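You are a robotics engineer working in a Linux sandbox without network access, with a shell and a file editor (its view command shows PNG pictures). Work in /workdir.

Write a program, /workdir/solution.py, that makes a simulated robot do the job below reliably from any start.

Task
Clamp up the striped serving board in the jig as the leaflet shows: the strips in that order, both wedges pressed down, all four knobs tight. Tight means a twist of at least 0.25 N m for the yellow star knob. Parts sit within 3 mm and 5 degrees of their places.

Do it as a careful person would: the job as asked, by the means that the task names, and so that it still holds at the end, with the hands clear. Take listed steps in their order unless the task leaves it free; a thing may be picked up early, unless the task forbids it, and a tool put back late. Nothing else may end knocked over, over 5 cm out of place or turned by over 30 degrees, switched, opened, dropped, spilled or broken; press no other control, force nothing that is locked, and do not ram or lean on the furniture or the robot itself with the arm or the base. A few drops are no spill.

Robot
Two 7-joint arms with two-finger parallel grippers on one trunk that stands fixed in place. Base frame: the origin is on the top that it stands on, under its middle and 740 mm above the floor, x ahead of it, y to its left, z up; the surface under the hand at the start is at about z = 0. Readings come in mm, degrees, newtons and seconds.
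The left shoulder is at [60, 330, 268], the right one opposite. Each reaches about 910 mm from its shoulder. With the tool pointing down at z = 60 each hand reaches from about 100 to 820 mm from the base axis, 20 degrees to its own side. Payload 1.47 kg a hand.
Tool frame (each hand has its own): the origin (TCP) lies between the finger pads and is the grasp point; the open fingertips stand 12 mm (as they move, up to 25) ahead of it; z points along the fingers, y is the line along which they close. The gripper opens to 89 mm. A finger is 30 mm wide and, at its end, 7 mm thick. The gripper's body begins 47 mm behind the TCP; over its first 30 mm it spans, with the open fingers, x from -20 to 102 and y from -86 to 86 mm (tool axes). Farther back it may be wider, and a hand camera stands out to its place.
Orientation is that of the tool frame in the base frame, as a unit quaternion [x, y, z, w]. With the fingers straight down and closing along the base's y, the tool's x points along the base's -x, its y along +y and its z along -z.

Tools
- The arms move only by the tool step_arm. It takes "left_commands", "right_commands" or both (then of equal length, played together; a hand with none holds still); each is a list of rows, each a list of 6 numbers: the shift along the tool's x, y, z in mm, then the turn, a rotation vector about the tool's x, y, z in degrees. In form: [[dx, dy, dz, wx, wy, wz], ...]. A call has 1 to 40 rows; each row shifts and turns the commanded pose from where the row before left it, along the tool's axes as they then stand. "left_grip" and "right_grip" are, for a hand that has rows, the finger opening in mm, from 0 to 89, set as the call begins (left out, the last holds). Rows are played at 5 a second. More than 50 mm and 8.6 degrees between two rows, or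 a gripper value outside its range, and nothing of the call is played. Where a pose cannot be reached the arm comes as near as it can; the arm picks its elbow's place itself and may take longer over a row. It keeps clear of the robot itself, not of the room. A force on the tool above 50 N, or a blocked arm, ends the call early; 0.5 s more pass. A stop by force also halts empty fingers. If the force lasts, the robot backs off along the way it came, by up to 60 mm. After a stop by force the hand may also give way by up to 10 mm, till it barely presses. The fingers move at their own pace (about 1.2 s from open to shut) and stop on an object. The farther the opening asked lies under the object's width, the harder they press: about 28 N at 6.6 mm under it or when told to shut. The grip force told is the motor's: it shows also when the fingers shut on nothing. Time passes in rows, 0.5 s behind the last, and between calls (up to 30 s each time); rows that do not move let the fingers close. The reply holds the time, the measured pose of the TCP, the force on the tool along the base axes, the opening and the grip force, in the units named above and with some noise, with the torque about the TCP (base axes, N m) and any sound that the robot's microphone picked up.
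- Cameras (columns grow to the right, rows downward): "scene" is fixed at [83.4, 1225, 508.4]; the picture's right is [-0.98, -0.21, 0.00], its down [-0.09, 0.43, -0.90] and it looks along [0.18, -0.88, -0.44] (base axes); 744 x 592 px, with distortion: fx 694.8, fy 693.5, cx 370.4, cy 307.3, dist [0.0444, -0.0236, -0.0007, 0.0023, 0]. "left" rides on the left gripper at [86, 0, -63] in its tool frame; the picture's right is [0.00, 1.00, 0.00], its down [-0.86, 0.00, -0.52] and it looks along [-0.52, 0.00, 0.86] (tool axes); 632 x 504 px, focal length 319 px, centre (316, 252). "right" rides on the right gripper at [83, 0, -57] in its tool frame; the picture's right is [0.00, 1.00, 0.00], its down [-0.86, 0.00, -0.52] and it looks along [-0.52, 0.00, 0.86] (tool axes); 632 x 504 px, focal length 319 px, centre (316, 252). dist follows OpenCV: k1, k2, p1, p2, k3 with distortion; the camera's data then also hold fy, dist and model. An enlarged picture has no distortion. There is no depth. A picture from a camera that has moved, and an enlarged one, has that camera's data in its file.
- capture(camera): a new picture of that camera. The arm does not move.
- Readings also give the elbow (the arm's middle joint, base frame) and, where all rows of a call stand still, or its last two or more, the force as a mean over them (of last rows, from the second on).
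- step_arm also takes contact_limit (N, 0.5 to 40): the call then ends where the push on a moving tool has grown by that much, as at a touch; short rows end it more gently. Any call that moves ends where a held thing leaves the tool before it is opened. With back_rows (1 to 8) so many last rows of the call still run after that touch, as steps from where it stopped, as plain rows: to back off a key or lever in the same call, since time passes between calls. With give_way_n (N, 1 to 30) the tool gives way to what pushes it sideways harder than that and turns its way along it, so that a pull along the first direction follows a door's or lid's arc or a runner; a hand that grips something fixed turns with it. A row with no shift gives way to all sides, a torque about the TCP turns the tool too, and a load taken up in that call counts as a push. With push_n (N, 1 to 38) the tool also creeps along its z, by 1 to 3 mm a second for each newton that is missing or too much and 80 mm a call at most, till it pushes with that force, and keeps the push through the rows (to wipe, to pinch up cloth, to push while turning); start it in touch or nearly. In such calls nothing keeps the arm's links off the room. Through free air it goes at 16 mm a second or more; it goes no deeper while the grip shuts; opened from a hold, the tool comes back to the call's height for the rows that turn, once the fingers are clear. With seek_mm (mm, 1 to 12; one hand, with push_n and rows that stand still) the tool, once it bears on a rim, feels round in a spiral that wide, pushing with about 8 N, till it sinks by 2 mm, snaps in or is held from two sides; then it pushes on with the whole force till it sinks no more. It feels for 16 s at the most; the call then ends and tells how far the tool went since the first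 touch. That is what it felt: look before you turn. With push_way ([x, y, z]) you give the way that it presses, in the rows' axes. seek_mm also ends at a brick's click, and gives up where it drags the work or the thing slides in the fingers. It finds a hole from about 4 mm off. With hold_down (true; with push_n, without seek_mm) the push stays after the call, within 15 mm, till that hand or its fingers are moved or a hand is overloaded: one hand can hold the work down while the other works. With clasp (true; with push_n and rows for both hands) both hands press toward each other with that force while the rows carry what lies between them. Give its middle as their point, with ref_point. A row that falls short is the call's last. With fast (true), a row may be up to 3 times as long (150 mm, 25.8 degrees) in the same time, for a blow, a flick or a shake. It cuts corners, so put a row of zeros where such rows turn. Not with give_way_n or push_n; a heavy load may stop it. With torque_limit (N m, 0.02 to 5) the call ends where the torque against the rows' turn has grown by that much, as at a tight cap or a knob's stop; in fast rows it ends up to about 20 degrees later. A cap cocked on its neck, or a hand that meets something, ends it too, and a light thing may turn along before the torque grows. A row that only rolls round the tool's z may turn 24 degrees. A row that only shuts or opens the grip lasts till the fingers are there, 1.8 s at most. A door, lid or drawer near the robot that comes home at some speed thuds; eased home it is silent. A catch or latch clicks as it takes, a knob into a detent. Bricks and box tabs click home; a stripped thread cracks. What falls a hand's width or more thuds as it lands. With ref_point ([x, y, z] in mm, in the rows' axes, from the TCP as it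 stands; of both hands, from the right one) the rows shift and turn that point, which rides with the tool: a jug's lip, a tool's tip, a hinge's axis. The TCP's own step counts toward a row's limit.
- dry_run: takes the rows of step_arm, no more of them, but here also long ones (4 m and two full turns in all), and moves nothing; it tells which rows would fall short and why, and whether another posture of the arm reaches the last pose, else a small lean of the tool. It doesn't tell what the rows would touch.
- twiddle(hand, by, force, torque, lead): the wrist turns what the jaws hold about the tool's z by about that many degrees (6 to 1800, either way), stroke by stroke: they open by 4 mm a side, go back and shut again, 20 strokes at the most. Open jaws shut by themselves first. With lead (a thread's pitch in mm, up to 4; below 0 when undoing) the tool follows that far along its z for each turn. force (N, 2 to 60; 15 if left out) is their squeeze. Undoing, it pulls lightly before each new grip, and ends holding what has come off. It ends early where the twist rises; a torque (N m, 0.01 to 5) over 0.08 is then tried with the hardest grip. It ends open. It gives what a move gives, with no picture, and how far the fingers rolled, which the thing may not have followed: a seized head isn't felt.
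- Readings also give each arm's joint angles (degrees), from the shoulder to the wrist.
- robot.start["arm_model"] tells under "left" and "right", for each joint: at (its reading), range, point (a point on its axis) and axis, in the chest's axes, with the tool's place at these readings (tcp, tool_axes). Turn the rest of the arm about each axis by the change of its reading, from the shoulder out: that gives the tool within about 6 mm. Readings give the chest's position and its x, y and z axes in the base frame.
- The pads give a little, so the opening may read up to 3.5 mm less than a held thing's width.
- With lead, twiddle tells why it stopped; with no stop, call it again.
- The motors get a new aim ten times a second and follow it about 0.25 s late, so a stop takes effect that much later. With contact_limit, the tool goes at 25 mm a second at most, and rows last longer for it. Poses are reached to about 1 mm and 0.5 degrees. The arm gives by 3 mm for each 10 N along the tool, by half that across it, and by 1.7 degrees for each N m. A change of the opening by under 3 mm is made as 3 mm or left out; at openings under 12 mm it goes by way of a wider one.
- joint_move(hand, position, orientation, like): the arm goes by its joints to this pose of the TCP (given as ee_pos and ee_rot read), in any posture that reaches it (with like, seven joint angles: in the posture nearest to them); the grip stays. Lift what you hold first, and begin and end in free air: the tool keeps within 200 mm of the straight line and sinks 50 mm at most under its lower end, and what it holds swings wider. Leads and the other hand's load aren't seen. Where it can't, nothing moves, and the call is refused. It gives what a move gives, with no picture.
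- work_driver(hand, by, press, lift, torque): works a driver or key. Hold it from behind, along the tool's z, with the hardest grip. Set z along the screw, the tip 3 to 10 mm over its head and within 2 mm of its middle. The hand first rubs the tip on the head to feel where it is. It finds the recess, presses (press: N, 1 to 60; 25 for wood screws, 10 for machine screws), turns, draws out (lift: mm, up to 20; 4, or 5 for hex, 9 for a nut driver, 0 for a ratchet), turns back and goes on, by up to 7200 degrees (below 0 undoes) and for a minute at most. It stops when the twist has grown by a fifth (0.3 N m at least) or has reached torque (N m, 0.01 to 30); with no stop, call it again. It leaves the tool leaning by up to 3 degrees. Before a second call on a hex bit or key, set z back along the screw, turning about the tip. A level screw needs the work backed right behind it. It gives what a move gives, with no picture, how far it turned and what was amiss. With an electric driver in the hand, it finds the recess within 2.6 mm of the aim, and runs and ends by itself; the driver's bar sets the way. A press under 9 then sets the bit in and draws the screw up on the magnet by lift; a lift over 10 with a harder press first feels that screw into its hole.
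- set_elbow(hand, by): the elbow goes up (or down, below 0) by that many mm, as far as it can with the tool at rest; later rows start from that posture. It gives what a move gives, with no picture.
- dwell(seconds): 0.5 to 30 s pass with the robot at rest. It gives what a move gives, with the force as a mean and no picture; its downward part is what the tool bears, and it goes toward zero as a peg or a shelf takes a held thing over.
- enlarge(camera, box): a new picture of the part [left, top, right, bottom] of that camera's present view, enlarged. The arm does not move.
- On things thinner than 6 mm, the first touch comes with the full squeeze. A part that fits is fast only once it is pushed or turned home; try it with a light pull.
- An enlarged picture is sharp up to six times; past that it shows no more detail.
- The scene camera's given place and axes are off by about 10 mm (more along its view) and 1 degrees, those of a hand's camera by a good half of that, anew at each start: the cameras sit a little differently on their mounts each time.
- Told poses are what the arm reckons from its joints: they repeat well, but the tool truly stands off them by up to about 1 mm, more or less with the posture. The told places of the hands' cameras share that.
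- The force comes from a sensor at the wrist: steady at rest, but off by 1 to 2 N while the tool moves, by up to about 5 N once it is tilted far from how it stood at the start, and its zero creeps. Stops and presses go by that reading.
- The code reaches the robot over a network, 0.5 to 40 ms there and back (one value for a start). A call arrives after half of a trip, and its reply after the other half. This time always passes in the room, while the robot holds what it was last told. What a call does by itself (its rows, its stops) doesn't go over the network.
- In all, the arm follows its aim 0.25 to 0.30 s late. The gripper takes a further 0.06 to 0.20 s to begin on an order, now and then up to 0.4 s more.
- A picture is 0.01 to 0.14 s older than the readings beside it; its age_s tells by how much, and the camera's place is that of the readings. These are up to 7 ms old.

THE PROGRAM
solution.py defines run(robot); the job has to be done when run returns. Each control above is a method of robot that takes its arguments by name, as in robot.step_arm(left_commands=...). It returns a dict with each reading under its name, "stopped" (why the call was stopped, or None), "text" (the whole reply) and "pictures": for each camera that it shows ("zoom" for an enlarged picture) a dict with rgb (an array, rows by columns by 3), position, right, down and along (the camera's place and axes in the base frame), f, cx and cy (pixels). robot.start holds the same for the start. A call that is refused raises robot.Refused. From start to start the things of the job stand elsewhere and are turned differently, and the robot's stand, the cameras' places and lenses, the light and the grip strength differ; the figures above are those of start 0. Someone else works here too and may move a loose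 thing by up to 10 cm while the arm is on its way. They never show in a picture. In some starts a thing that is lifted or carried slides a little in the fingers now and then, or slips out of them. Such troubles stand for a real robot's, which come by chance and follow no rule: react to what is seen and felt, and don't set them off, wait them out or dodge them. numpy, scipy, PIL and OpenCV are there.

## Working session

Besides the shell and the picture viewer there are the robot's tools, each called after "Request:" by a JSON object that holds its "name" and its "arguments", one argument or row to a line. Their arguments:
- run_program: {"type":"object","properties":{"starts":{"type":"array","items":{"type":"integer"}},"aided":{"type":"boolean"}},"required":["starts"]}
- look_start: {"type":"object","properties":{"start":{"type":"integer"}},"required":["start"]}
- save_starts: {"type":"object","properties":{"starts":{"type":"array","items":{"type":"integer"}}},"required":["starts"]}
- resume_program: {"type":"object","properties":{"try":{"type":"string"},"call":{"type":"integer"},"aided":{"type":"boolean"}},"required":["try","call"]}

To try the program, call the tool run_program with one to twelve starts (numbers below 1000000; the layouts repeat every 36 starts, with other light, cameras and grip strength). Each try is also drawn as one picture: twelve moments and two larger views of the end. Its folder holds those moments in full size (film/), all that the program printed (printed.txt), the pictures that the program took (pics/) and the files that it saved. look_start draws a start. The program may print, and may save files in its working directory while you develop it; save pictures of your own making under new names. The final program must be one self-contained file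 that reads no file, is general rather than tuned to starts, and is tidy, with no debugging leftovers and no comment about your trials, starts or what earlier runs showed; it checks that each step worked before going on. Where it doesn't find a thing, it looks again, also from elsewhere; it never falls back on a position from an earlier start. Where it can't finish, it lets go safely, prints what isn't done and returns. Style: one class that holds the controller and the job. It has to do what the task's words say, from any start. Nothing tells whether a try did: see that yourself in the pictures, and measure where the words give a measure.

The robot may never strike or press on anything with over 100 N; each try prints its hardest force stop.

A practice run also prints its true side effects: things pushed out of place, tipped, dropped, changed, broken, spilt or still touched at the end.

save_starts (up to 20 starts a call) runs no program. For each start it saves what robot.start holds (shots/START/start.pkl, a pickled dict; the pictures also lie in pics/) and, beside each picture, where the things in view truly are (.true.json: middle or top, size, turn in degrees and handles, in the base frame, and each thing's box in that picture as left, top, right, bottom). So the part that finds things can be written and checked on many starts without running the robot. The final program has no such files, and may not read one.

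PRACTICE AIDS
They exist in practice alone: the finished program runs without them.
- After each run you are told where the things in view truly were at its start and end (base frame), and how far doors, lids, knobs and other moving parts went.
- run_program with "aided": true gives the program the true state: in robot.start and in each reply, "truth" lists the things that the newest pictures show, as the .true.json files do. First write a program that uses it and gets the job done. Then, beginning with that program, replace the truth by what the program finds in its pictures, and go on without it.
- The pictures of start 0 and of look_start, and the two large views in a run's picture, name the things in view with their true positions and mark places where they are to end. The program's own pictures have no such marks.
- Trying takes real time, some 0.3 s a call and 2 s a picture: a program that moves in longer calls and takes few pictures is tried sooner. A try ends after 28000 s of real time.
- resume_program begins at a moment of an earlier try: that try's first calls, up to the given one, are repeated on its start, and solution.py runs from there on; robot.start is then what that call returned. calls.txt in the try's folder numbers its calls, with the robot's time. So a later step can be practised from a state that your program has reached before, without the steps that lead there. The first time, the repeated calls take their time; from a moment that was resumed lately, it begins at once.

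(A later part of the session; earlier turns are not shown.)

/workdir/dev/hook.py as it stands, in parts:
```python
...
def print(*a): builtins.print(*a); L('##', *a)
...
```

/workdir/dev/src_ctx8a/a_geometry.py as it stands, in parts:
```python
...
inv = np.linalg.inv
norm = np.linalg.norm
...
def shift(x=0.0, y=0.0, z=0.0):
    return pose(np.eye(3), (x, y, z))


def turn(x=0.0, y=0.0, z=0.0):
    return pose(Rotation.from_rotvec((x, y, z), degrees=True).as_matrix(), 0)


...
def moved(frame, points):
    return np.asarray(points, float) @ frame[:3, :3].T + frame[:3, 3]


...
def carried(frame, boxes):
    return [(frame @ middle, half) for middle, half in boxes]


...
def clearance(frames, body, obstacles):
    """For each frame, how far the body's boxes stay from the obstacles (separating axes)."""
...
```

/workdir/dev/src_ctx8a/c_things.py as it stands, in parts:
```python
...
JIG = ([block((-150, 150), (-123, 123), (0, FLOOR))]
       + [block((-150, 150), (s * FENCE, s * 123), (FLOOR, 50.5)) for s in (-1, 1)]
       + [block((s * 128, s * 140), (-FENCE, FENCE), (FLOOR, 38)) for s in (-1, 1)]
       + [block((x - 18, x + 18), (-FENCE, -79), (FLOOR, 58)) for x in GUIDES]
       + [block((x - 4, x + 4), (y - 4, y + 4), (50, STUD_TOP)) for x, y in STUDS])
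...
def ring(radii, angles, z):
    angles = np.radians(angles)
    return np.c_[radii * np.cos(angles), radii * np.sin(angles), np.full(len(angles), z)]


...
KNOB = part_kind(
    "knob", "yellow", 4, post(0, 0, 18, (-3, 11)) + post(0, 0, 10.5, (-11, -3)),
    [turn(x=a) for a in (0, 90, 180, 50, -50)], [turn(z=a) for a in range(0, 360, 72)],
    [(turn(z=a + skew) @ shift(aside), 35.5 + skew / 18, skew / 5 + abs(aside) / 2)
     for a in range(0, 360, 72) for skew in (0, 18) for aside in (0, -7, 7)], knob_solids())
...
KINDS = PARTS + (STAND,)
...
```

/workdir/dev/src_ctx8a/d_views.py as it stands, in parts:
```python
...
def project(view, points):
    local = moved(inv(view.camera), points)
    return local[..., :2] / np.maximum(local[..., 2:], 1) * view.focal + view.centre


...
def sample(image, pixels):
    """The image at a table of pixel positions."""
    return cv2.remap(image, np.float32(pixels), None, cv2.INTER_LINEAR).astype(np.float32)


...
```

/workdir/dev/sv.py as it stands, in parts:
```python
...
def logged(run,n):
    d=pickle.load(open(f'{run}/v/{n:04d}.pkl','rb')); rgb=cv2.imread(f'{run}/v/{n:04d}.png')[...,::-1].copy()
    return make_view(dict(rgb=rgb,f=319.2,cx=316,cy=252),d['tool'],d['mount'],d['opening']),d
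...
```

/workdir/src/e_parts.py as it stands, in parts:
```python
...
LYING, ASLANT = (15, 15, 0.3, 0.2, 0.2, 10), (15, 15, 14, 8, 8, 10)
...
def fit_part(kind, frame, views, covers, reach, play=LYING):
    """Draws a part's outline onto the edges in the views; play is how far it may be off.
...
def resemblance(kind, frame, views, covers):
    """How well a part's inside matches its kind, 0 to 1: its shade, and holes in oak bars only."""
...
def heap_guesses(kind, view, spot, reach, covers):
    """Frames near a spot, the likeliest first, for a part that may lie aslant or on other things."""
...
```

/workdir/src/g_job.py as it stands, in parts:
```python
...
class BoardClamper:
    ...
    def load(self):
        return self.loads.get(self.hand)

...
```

View /tmp/a.jpg

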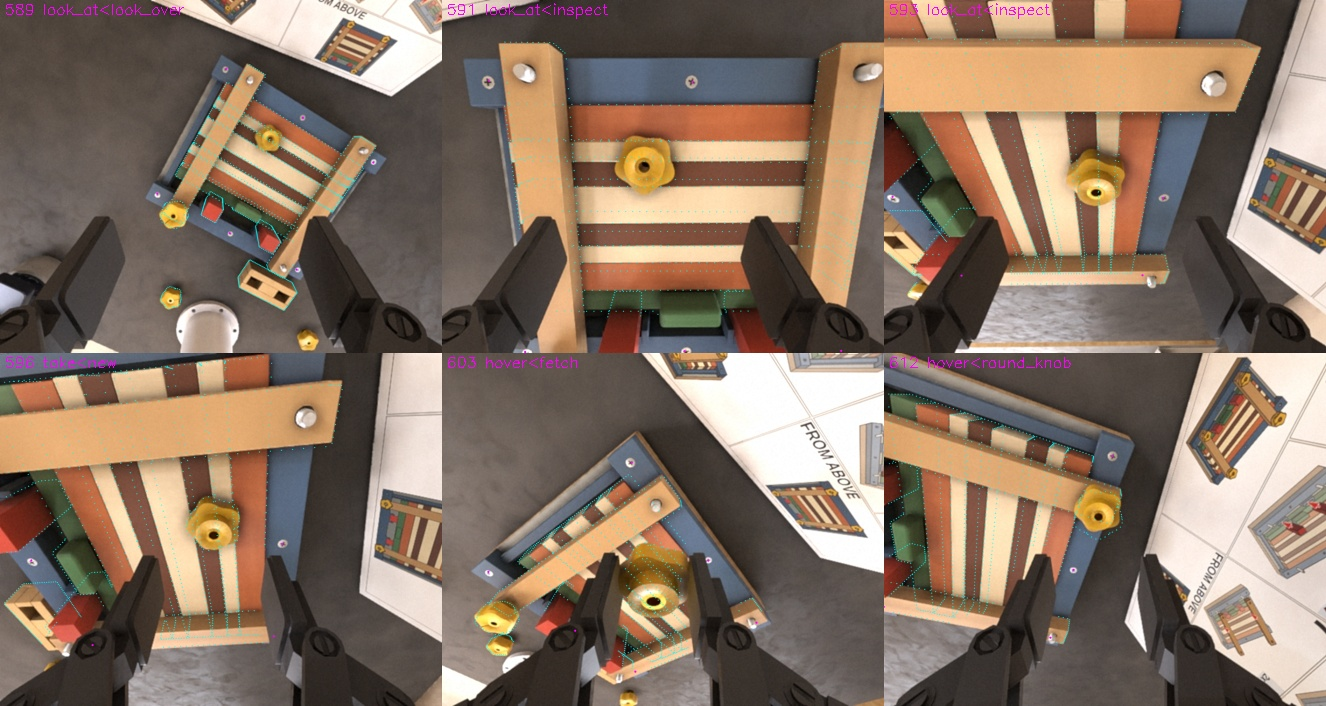

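```bash
cd /workdir; cat > /tmp/t4.py <<'E'
exec(open('/workdir/dev/sv.py').read().split("if __name__")[0])
run='/workdir/runs/032_start15'
V=[logged(run,n) for n in (591,593)]; d=V[0][1]; views=[v for v,_ in V]
covers=carried(d['jig'],JIG)+[b for k,T in d['placed'] for b in carried(T,KINDS[k].boxes)]
G=heap_guesses(KNOB,views[0],(441,-220),70,[])
print(len(G))
out=[]
for g in G:
    f=fit_part(KNOB,g,views,covers,14,ASLANT)
    out.append((f.score,f.agreement,g[2,3],g[2,2],f.frame[:3,3],f.frame[2,2],resemblance(KNOB,f.frame,views,covers),clearance(f.frame,KNOB.boxes,covers)[0]))
for o in sorted(out,key=lambda o:-o[0])[:14]: print(*[np.round(x,2) for x in o])
E
python3 /tmp/t4.py
```

```text
120
0.89 0.92 67.22 0.64 [ 440.03 -220.81   57.54] 0.96 0.99 -9.03
0.89 0.9 63.0 1.0 [ 440.7  -220.28   58.32] 1.0 0.99 -6.18
0.89 0.9 63.0 1.0 [ 440.71 -220.27   58.32] 1.0 0.99 -6.19
0.89 0.9 63.0 1.0 [ 440.7  -220.28   58.36] 1.0 0.99 -6.18
0.89 0.9 63.0 1.0 [ 440.72 -220.26   58.35] 1.0 0.99 -6.17
0.89 0.9 69.1 0.64 [ 439.87 -220.44   58.38] 0.98 0.99 -7.64
0.88 0.9 63.0 1.0 [ 440.7  -220.28   58.31] 1.0 0.99 -6.29
0.88 0.9 63.0 1.0 [ 440.71 -220.27   58.33] 1.0 0.99 -6.24
0.88 0.89 63.0 -1.0 [ 440.66 -220.01   64.68] -1.0 0.99 0.01
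0.88 0.9 63.0 -1.0 [ 440.64 -220.     64.58] -1.0 0.99 -0.24
0.88 0.89 63.0 -1.0 [ 440.87 -220.03   64.75] -1.0 0.99 0.51
0.88 0.89 42.1 0.64 [ 439.89 -220.47   58.32] 0.98 0.99 -7.66
0.88 0.9 69.1 0.64 [ 440.38 -220.99   57.34] 0.91 0.99 -9.59
0.88 0.89 67.22 0.64 [ 439.91 -220.45   58.51] 0.98 0.99 -7.39
```

```bash
cd /workdir; cat > /tmp/t4.py <<'E'
exec(open('/workdir/dev/sv.py').read().split("if __name__")[0])
def hole(frame,view):
    eye=moved(inv(frame),view.camera[:3,3]); top=11*np.sign(eye[2])
    a=np.arange(0,360,45)
    g=[sample(view.rgb,project(view,moved(frame,ring(r,a,top)))[None])[0][:,:2].mean(1) for r in (2.2,7)]
    return g[0].mean()/np.median(g[1]), (g[0]<0.6*np.median(g[1])).mean()
def test(run,ns,F):
    V=[logged(run,n) for n in ns]; d=V[0][1]; views=[v for v,_ in V]
    out=[]
    for g in (F, F@shift(z=8)@turn(y=180)):
        f=fit_part(KNOB,g,views,[],6,ASLANT)
        out.append('%.2f z%.1f '%(f.score,f.frame[2,3])+' '.join('%.2f/%.2f'%hole(f.frame,v) for v in views))
    print(run[-11:],ns,' || '.join(out))
test('/workdir/runs/032_start15',(591,593),shift(440.6,-220,64.6)@turn(z=120)@turn(y=180))
for run in sorted(glob.glob('/workdir/runs/032_start*'))+sorted(glob.glob('/workdir/runs/029_start*')):
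    P=[(int(f[-8:-4]),pickle.load(open(f,'rb'))) for f in sorted(glob.glob(run+'/v/*.pkl'))]
    k=0
    for (n0,a),(n1,b),(n2,c) in zip(P,P[1:],P[2:]):
        if 'inspect' in a['who'] and 'inspect' in b['who'] and c['who'].startswith('take'):
            Fs=[T for kk,T in c['loose'] if KINDS[kk] is KNOB and norm(T[:2,3]-c['tool'][:2,3])<20 and T[2,3]<20]
            if Fs and k<1: test(run,(n0,n1),Fs[0]); k+=1
E
python3 /tmp/t4.py
```

```text
032_start15 (591, 593) 0.79 z65.5 0.89/0.00 0.91/0.25 || 0.84 z59.2 0.58/0.50 1.36/0.00
032_start10 (502, 504) 0.85 z11.9 0.14/1.00 0.22/1.00 || 0.88 z17.9 0.16/1.00 1.04/0.00
032_start12 (539, 541) 0.96 z12.5 0.09/1.00 0.40/0.75 || 0.95 z18.4 0.13/1.00 0.92/0.12
032_start14 (501, 504) 0.96 z12.3 0.11/1.00 0.26/1.00 || 0.96 z18.2 0.12/1.00 0.92/0.00
032_start15 (520, 524) 0.97 z11.7 0.30/1.00 0.28/1.00 || 0.97 z17.8 0.42/0.75 0.82/0.12
032_start17 (500, 502) 0.96 z12.8 0.11/1.00 0.30/0.88 || 0.95 z18.8 0.12/1.00 0.91/0.00
032_start18 (540, 542) 0.86 z12.6 0.18/1.00 0.28/1.00 || 0.86 z19.2 0.29/0.88 0.96/0.00
032_start19 (501, 503) 0.94 z12.6 0.13/1.00 0.34/0.75 || 0.94 z18.4 0.15/1.00 0.94/0.00
/032_start9 (608, 610) 0.97 z12.8 0.11/1.00 0.42/0.62 || 0.96 z18.6 0.18/1.00 1.00/0.00
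/029_start1 (532, 534) 0.97 z12.9 0.03/1.00 0.25/1.00 || 0.97 z18.8 0.05/1.00 0.98/0.00
029_start13 (495, 497) 0.95 z11.8 0.07/1.00 0.43/0.75 || 0.95 z17.5 0.08/1.00 1.00/0.00
/029_start2 (530, 532) 0.97 z12.5 0.14/1.00 0.29/1.00 || 0.97 z18.3 0.19/1.00 0.97/0.00
/029_start3 (485, 487) 0.97 z12.5 0.10/1.00 0.28/1.00 || 0.97 z18.3 0.14/1.00 0.94/0.00
029_start34 (485, 487) 0.97 z12.8 0.08/1.00 0.31/0.88 || 0.96 z19.0 0.09/1.00 1.00/0.00
/029_start5 (552, 553) 0.00 z11.1 nan/0.00 nan/0.00 || 0.00 z19.1 nan/0.00 nan/0.00
/029_start7 (539, 541) 0.97 z12.1 0.33/1.00 0.34/1.00 || 0.97 z18.1 0.70/0.38 0.47/0.62
/029_start8 (502, 504) 0.97 z12.6 0.05/1.00 0.28/1.00 || 0.96 z18.5 0.08/1.00 0.94/0.00/tmp/t4.py:6: RuntimeWarning: invalid value encountered in scalar divide
  return g[0].mean()/np.median(g[1]), (g[0]<0.6*np.median(g[1])).mean()
```

```bash
cd /workdir; ls; ls dev; wc -l src/*.py; cat dev/build.sh
```

```text
dev
pics
runs
shots
solution.py
src
start0
build.sh
cal0.py
ed.py
hook.py
kin.py
lg.sh
meas.py
meas2.py
mont.py
mounts.pkl
mv.py
off.py
src_ctx4
src_ctx8a
sv.py
t_acc.py
t_all.py
t_cal.py
t_det.py
t_dq.py
t_held.py
t_insp.py
t_jig.py
t_pick.py
t_plan.py
t_recal.py
t_route.py
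t_self.py
t_take.py
t_yaw.py
tab.py
tr.py
x_self.py
xlib.py
ylib.py
  123 src/a_geometry.py
  110 src/b_robot.py
  130 src/c_things.py
  210 src/d_views.py
  194 src/e_parts.py
   82 src/f_plans.py
  950 src/g_job.py
 1799 total
#!/bin/bash
# build.sh final | build.sh [STOP [RESUME]]
cd /workdir
cat src/[a-z]_*.py > solution.py
if [ "$1" != final ]; then printf '\nINJECT = '${INJECT:-0}'\nSTOP = %s\nRESUME = "/workdir/%s"\n' "${1:-None}" "$2" >> solution.py; cat dev/hook.py >> solution.py; fi
python3 -c "import ast;ast.parse(open('solution.py').read())"
```

```bash
cd /workdir; cat src/a_geometry.py src/b_robot.py src/c_things.py
```

```text
"""Clamp up a striped serving board in its jig with two arms and their hand cameras.

Lengths are in mm, angles in degrees; a pose is a 4 x 4 matrix.
"""
from itertools import product
from types import SimpleNamespace as Record

import cv2
import numpy as np
from scipy.optimize import least_squares
from scipy.spatial import ConvexHull
from scipy.spatial.transform import Rotation

HANDS = ("left", "right")
inv = np.linalg.inv
norm = np.linalg.norm


# ---------------------------------------------------------------- poses and boxes

def pose(rot, pos):
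    rot = np.asarray(rot, float)
    out = np.zeros(rot.shape[:-2] + (4, 4))
    out[..., :3, :3], out[..., :3, 3], out[..., 3, 3] = rot, pos, 1
    return out


def shift(x=0.0, y=0.0, z=0.0):
    return pose(np.eye(3), (x, y, z))


def turn(x=0.0, y=0.0, z=0.0):
    return pose(Rotation.from_rotvec((x, y, z), degrees=True).as_matrix(), 0)


def twist(six):
    """The pose for a shift and a rotation vector."""
    return shift(*six[:3]) @ turn(*six[3:])


def untwist(frame):
    return np.r_[frame[:3, 3], Rotation.from_matrix(frame[:3, :3]).as_rotvec(degrees=True)]


def moved(frame, points):
    return np.asarray(points, float) @ frame[:3, :3].T + frame[:3, 3]


def raised(frames, height):
    return shift(z=height) @ frames


def withdrawn(tools, distance):
    """Tool poses moved along their pads, as nearly upward as that can be."""
    across = tools[..., :3, 1]
    way = (0, 0, 1) - across * across[..., 2:]
    out = tools.copy()
    out[..., :3, 3] += distance * way / np.maximum(norm(way, axis=-1, keepdims=True), 1e-6)
    return out


def apart(frame, other):
    """The distance and the angle between two poses."""
    change = untwist(inv(frame) @ other)
    return norm(change[:3]), norm(change[3:])


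def downward(yaw=0.0, tilt=0.0):
    """Fingers down, the camera's side toward yaw; a tilt swings the fingers to that side."""
    return turn(z=yaw) @ turn(x=180) @ turn(y=tilt)


def block(x, y, z):
    """A box from its three ranges: the pose of its middle and its half sizes."""
    ranges = np.array([x, y, z], float)
    return shift(*ranges.mean(1)), np.ptp(ranges, axis=1) / 2


def post(x, y, radius, z):
    """An upright cylinder as four boxes that make an octagon."""
    middle, half = block((-radius, radius), (-0.42 * radius, 0.42 * radius), z)
    return [(shift(x, y) @ turn(z=a) @ middle, half) for a in (0, 45, 90, 135)]


def carried(frame, boxes):
    return [(frame @ middle, half) for middle, half in boxes]


def grown(boxes, margin):
    return [(middle, half + margin) for middle, half in boxes]


def cube(half):
    return block(*[(-half, half)] * 3)


def corners(box):
    return moved(box[0], np.array(list(product((-1, 1), repeat=3))) * box[1])


def clearance(frames, body, obstacles):
    """For each frame, how far the body's boxes stay from the obstacles (separating axes)."""
    frames = np.reshape(frames, (-1, 4, 4))
    least = np.full(len(frames), 50.0)
    if not (len(frames) and obstacles):
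        return least
    here, a = frames[:, None] @ np.array([b[0] for b in body]), np.array([b[1] for b in body])
    there, b = inv(np.array([o[0] for o in obstacles])), np.array([o[1] for o in obstacles])
    offset = (here[..., 3] @ there[:, :3].reshape(-1, 4).T).reshape(len(frames), len(a), -1, 3)
    near = np.maximum(abs(offset) - b, 0) ** 2 @ np.ones(3) < (norm(a, axis=1)[:, None] + 50) ** 2
    n, i, k = np.nonzero(near)
    rot, offset = there[k, :3, :3] @ here[n, i, :3, :3], offset[n, i, k]
    own, other = rot.transpose(0, 2, 1), np.broadcast_to(np.eye(3), rot.shape)
    crossed = np.cross(own[:, :, None], other[:, None]).reshape(-1, 9, 3)
    axes = np.concatenate([own, other, crossed], 1)
    gap = (abs(axes @ offset[..., None]) - abs(axes @ rot) @ a[i, :, None]
           - abs(axes) @ b[k, :, None])[..., 0]
    length = norm(axes, axis=2)
    gap = np.where(length > 0.05, gap / np.maximum(length, 0.05), -np.inf)
    np.minimum.at(least, n, gap.max(1, initial=-np.inf))
    return least


# ---------------------------------------------------------------- the robot

SELF_MARGIN = 20  # the room that the robot keeps between a hand and its other parts


def other_hand(hand):
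    return HANDS[hand == HANDS[0]]


def fingertip(opening):
    """How far the fingertips stand ahead of the TCP; the fingers swing on 55 mm links."""
    return np.sqrt(55 ** 2 - (opening / 2 - 9) ** 2) - 30


def hand_boxes(opening):
    """Finger plates, their ribs and hinges, then knuckles, body, camera and wrist."""
    tip, pad, knuckle = fingertip(opening), opening / 2, 54 + 0.36 * opening
    fingers = [block((-wide, wide), (side * pad, side * (pad + thick)), (tip - far, tip - near))
               for wide, thick, near, far in ((15, 7.2, 0, 40), (10, 13.3, 8, 40), (15, 22, 40, 60))
               for side in (-1, 1)]
    return fingers + [block((-15, 15), (-knuckle, knuckle), (-72, -35)),
                      block((-35, 35), (-53, 53), (-150, -47)),
                      block((-60, 75), (-20, 20), (-135, -80)),
                      block((66, 108), (-20, 20), (-95, -50)),
                      block((-42, 42), (-42, 42), (-290, -150))]


def stand_boxes(shoulders, margin):
    """The mast between the arms, and their columns with a margin."""
    boxes = post(0, 0, 47, (0, 50)) + [block((-120, 50), (-26, 26), (50, 118))]
    boxes += carried(shift(z=100) @ turn(y=-18), [block((-22, 22), (-22, 22), (0, 900))])
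    for x, y, z in shoulders:
        boxes += post(x, y, 64, (0, 12)) + post(x + 4, y, 45 + margin, (12, z + 50))
        boxes += post(x + 18, y, 44 + margin, (20, 100))
    return boxes


def forward(arm, joints):
    """Tool poses, joint points and joint axes for many postures."""
    angles = np.radians(np.atleast_2d(joints) - arm.at)[..., None, None]
    skew = np.cross(np.eye(3), arm.axis[:, None])
    rot = np.eye(3) + np.sin(angles) * skew + (1 - np.cos(angles)) * (skew @ skew)
    links = pose(rot, arm.point - (rot @ arm.point[..., None])[..., 0])
    for k in range(1, 7):
        links[:, k] = links[:, k - 1] @ links[:, k]
    rot = links[..., :3, :3]
    return (links[:, 6] @ arm.tool, (rot @ arm.point[..., None])[..., 0] + links[..., :3, 3],
            (rot @ arm.axis[..., None])[..., 0])


def tool_error(arm, joints, zeros):
    """How the tool stands off its told pose when the joints' zeros are off by these angles."""
    told, true = forward(arm, [joints, joints + zeros])[0]
    return inv(told) @ true


def link_spots(arm, joints):
    """Poses along the upper arm, the forearm and the wrist, for many postures."""
    points = forward(arm, joints)[1]
    spots = [points[:, a] + share * (points[:, b] - points[:, a])
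             for a, b, shares in ((1, 2, (0.35, 0.7, 1)), (3, 4, (0, 0.25, 0.5, 0.75, 1)),
                                  (5, 6, (1,))) for share in shares]
    return pose(np.tile(np.eye(3), (len(points), len(spots), 1, 1)), np.stack(spots, 1))


def arm_boxes(arm, joints, margin):
    """An arm's links and its shoulder, which bulges to one side, with a margin."""
    x, y, z = arm.point[0]
    bulge = -65 * np.sign(y) * forward(arm, joints)[2][0, 1]
    return ([(spot, cube(48 + margin)[1]) for spot in link_spots(arm, joints)[0]]
            + [box for dx, dy, _ in (0 * bulge, bulge)
               for box in post(x + dx, y + dy, 55 + margin, (z - 60 - margin, z + 160))])


def natural_posture(arm, goals):
    """A first guess with the elbow up, the arm facing the wrist and the hand turned as asked."""
    wrist = goals[:, :3, 3] - 247 * goals[:, :3, 2] - arm.point[0]
    joints = np.tile([0.0, -10, 0, 120, 0, 60, 0], (len(goals), 1))
    joints[:, 0] = np.degrees(np.arctan2(wrist[:, 1], wrist[:, 0])) * arm.axis[0, 2]
    tool, _, axes = forward(arm, joints)
    rest = tool[:, :3, :3].transpose(0, 2, 1) @ goals[:, :3, :3]
    roll = np.arctan2(rest[:, 1, 0] - rest[:, 0, 1], rest[:, 0, 0] + rest[:, 1, 1])
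    joints[:, 6] = np.degrees(roll) * np.sign((axes[:, 6] * tool[:, :3, 2]).sum(1))
    return joints


def inverse(arm, goals, seeds=None):
    """Postures for many tool poses, and what each costs (infinite if out of reach)."""
    goals = np.reshape(goals, (-1, 4, 4))
    joints = natural_posture(arm, goals) if seeds is None else np.zeros((len(goals), 7)) + seeds
    low, high = arm.range[:, 0] + 4, arm.range[:, 1] - 4
    for step in range(45):
        joints = np.clip(joints, low, high)
        tool, points, axes = forward(arm, joints)
        swing = Rotation.from_matrix(goals[:, :3, :3] @ tool[:, :3, :3].transpose(0, 2, 1))
        miss = np.c_[goals[:, :3, 3] - tool[:, :3, 3], 200 * swing.as_rotvec()]
        jac = np.concatenate([np.cross(axes, tool[:, None, :3, 3] - points), 200 * axes], 2)
        jac *= np.where((joints == low) | (joints == high), 0.1, 1)[..., None]
        cramped = np.maximum(joints - high + 25, 0) + np.minimum(joints - low - 25, 0)
        wish = -np.radians(0.4 * cramped + joints * [0, 0, 0.25, 0, 0.05, 0, 0]) * (step < 36)
        rest = miss - np.einsum("njk,nj->nk", jac, wish)
        pull = np.linalg.solve(jac.transpose(0, 2, 1) @ jac + 40 * np.eye(6), rest[..., None])
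        change = np.degrees(wish + (jac @ pull)[..., 0])
        joints = joints + change / np.maximum(abs(change).max(1, keepdims=True) / 20, 1)
    stretch = norm(points[:, 4] - points[:, 0], axis=1)
    cost = (((cramped / 25) ** 2).sum(1) + (joints[:, 2] / 90) ** 2 + (joints[:, 4] / 150) ** 2
            + np.maximum(1 - abs(joints[:, 5]) / 20, 0) + np.maximum(stretch - 600, 0) / 30
            + np.maximum(abs(joints[:, [3, 6]]) - (172, 165), 0).sum(1) / 3)
    good = (norm(miss, axis=1) < 1) & (stretch < 642) & (points[:, 3, 2] > 200)
    return np.clip(joints, low, high), np.where(good, cost, np.inf)


# ---------------------------------------------------------------- the jig and the parts

# The jig's frame lies on the table under its middle, with y toward the fixed fence.
FLOOR, FENCE, BOARD, STUD_TOP, PITCH = 28.0, 93.0, 53.0, 79.0, 1.25
SCREWS = np.array([(x, y, 50.5) for x in (-135, 0, 135) for y in (-108, 108)])
STUDS = [(x, y) for x in (-96, 96) for y in (-108, 108)]
GUIDES = (-50, 50)
JIG = ([block((-150, 150), (-123, 123), (0, FLOOR))]
       + [block((-150, 150), (s * FENCE, s * 123), (FLOOR, 50.5)) for s in (-1, 1)]
       + [block((s * 128, s * 140), (-FENCE, FENCE), (FLOOR, 38)) for s in (-1, 1)]
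       + [block((x - 18, x + 18), (-FENCE, -79), (FLOOR, 58)) for x in GUIDES]
       + [block((x - 4, x + 4), (y - 4, y + 4), (50, STUD_TOP)) for x, y in STUDS])
# The hands keep off what lies past the table's ends, as seen from the jig, and past its far edge.
BEYOND = ([block((150, 1200), (s * 720, s * 1200), (0, 320)) for s in (-1, 1)]
          + [block((820, 1200), (-1200, 1200), (0, 900))])


def ring(radii, angles, z):
    angles = np.radians(angles)
    return np.c_[radii * np.cos(angles), radii * np.sin(angles), np.full(len(angles), z)]


def knob_solids():
    """The hub and five lobes, one of them along y."""
    spread = np.arange(-36, 37, 12)
    radii = 18.2 + 1.6 * np.cos(np.radians(5 * spread))
    solids = [np.vstack([ring(10.5, np.arange(0, 360, 30), z) for z in (-11, -3)])]
    for lobe in range(90, 450, 72):
        levels = [ring(radii * share, lobe + spread, z)
                  for share, z in ((1, -3), (1, 9), (0.9, 11))]
        solids.append(np.vstack(levels + [(0, 0, -3), (0, 0, 11)]))
    return solids


def stack_planes(solids):
    """The planes of several convex solids, repeated to one length."""
    longest = max(map(len, solids))
    return np.array([np.resize(planes, (longest, 4)) for planes in solids])


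def edge_samples(solids):
    """Points along the solids' edges with the edge's way and the normals of its two faces."""
    hulls, rows = [ConvexHull(solid) for solid in solids], []
    for hull in hulls:
        for face, (corner, neighbours) in enumerate(zip(hull.simplices, hull.neighbors)):
            for k, other in enumerate(neighbours):
                first, second = hull.equations[[face, other], :3]
                if other < face or first @ second > 0.999:
                    continue
                start, end = hull.points[np.delete(corner, k)]
                length = norm(end - start)
                count = max(1, round(length / (6 if length > 100 else 3)))
                rows += [(start + (end - start) * (i + 0.5) / count, (end - start) / length,
                          first, second) for i in range(count)]
    planes = stack_planes([np.unique(hull.equations.round(4), axis=0) for hull in hulls])
    rows = np.array(rows)
    outside = rows[:, 0] + 0.3 * (rows[:, 2] + rows[:, 3])
    buried = (np.einsum("skj,nj->nsk", planes[..., :3], outside) + planes[..., 3] < 0).all(2).any(1)
    return rows[~buried], planes


def grasps(sections, boxes):
    """Tool poses round each section (its frame closes along y), with widths and costs."""
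    rows = []
    for section, width, cost in sections:
        ways = list(product(range(0, 360, 15), (6, 2, -2, -6), (0, 180)))
        frames = np.array([section @ turn(y=angle) @ downward(camera)
                           @ shift(z=depth - fingertip(width)) for angle, depth, camera in ways])
        free = clearance(frames, hand_boxes(width + 8), boxes) > 1
        rows += [(frame, width, cost + (6 - way[1]) / 8)
                 for frame, way, good in zip(frames, ways, free) if good]
    return Record(**{name: np.array([row[k] for row in rows])
                     for k, name in enumerate(("frame", "width", "cost"))})


def part_kind(name, colour, count, boxes, rests, twins, sections, solids=None):
    """Rests are the ways it can lie, the usual one first; twins the turns that leave it the same."""
    solids = solids or [corners(box) for box in boxes]
    points = np.vstack(solids)
    edges, planes = edge_samples(solids)
    return Record(name=name, colour=colour, count=count, boxes=boxes, points=points, edges=edges,
                  planes=planes, twins=twins, grasps=grasps(sections, boxes),
                  size=np.ptp(points, axis=0), long=np.ptp(points[:, 0]) > 200,
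                  rests=[shift(z=-moved(rest, points)[:, 2].min()) @ rest for rest in rests])


def bar_kind(name, colour, count, length, width, height):
    box = shift(), np.array([length, width, height]) / 2
    sections = [(shift(x) @ turn(x=roll), across, abs(x) / 90)
                for x in (0, -45, 45, -80, 80) for roll, across in ((0, width), (90, height))]
    return part_kind(name, colour, count, [box], [shift(), turn(x=90)],
                     [shift(), turn(z=180), turn(x=180), turn(y=180)], sections)


CHERRY = bar_kind("cherry strip", "cherry", 2, 250, 24, 25)
NARROW = bar_kind("narrow maple strip", "maple", 2, 250, 14, 25)
WALNUT = bar_kind("walnut strip", "walnut", 2, 250, 18, 25)
WIDE = bar_kind("wide maple strip", "maple", 1, 250, 28, 25)
OAK = bar_kind("oak bar", "oak", 2, 248, 28, 18)
PRESSURE_BAR = part_kind(
    "pressure bar", "green", 1,
    [block((-125, 125), (-10, 10), (-12, 12)), block((-22.5, 22.5), (-7, 7), (12, 32))],
    [shift(), turn(x=90)], [shift(), turn(z=180)],
    [(shift(z=23), 14, 0)] + [(shift(x) @ turn(x=roll), across, 1) for x in (-60, 60)
                              for roll, across in ((0, 20), (90, 24))])
WEDGE = part_kind(
    "wedge", "red", 2,
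    [block((-12, 12), (-11.5, 11.5), (0, 30)), block((-12, 12), (-7.3, 11.5), (-30, 0))],
    [turn(x=82), turn(x=-90), turn(x=180), turn(y=90), turn(y=-90), shift()], [shift()],
    [(shift(0, 3, z) @ turn(z=90), 24, cost) for z, cost in ((14, 0), (20, 0.3), (0, 0.3))]
    + [(shift(0, 3, 0) @ turn(x=90), 60, 1)],
    [np.array([(x, y, z) for x in (-12, 12)
               for y, z in ((11.5, 30), (11.5, -30), (-3.1, -30), (-11.5, 30))])])
KNOB = part_kind(
    "knob", "yellow", 4, post(0, 0, 18, (-3, 11)) + post(0, 0, 10.5, (-11, -3)),
    [turn(x=a) for a in (0, 90, 180, 50, -50)], [turn(z=a) for a in range(0, 360, 72)],
    [(turn(z=a + skew) @ shift(aside), 35.5 + skew / 18, skew / 5 + abs(aside) / 2)
     for a in range(0, 360, 72) for skew in (0, 18) for aside in (0, -7, 7)], knob_solids())
STAND = part_kind("wedge stand", "oak", 1, [block((-50, 50), (-22, 22), (-15, 15))],
                  [shift()], [shift(), turn(z=180)], [])
PARTS = (CHERRY, NARROW, WALNUT, WIDE, OAK, PRESSURE_BAR, WEDGE, KNOB)
KINDS = PARTS + (STAND,)
STRIPS = (CHERRY, NARROW, WALNUT, WIDE, WALNUT, NARROW, CHERRY)


def lies_as(kind, frame, rest):
    """Whether a part lies on the table in this rest."""
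    return any((abs((frame @ twin - rest)[2]) < (0.1, 0.1, 0.1, 4)).all() for twin in kind.twins)
```

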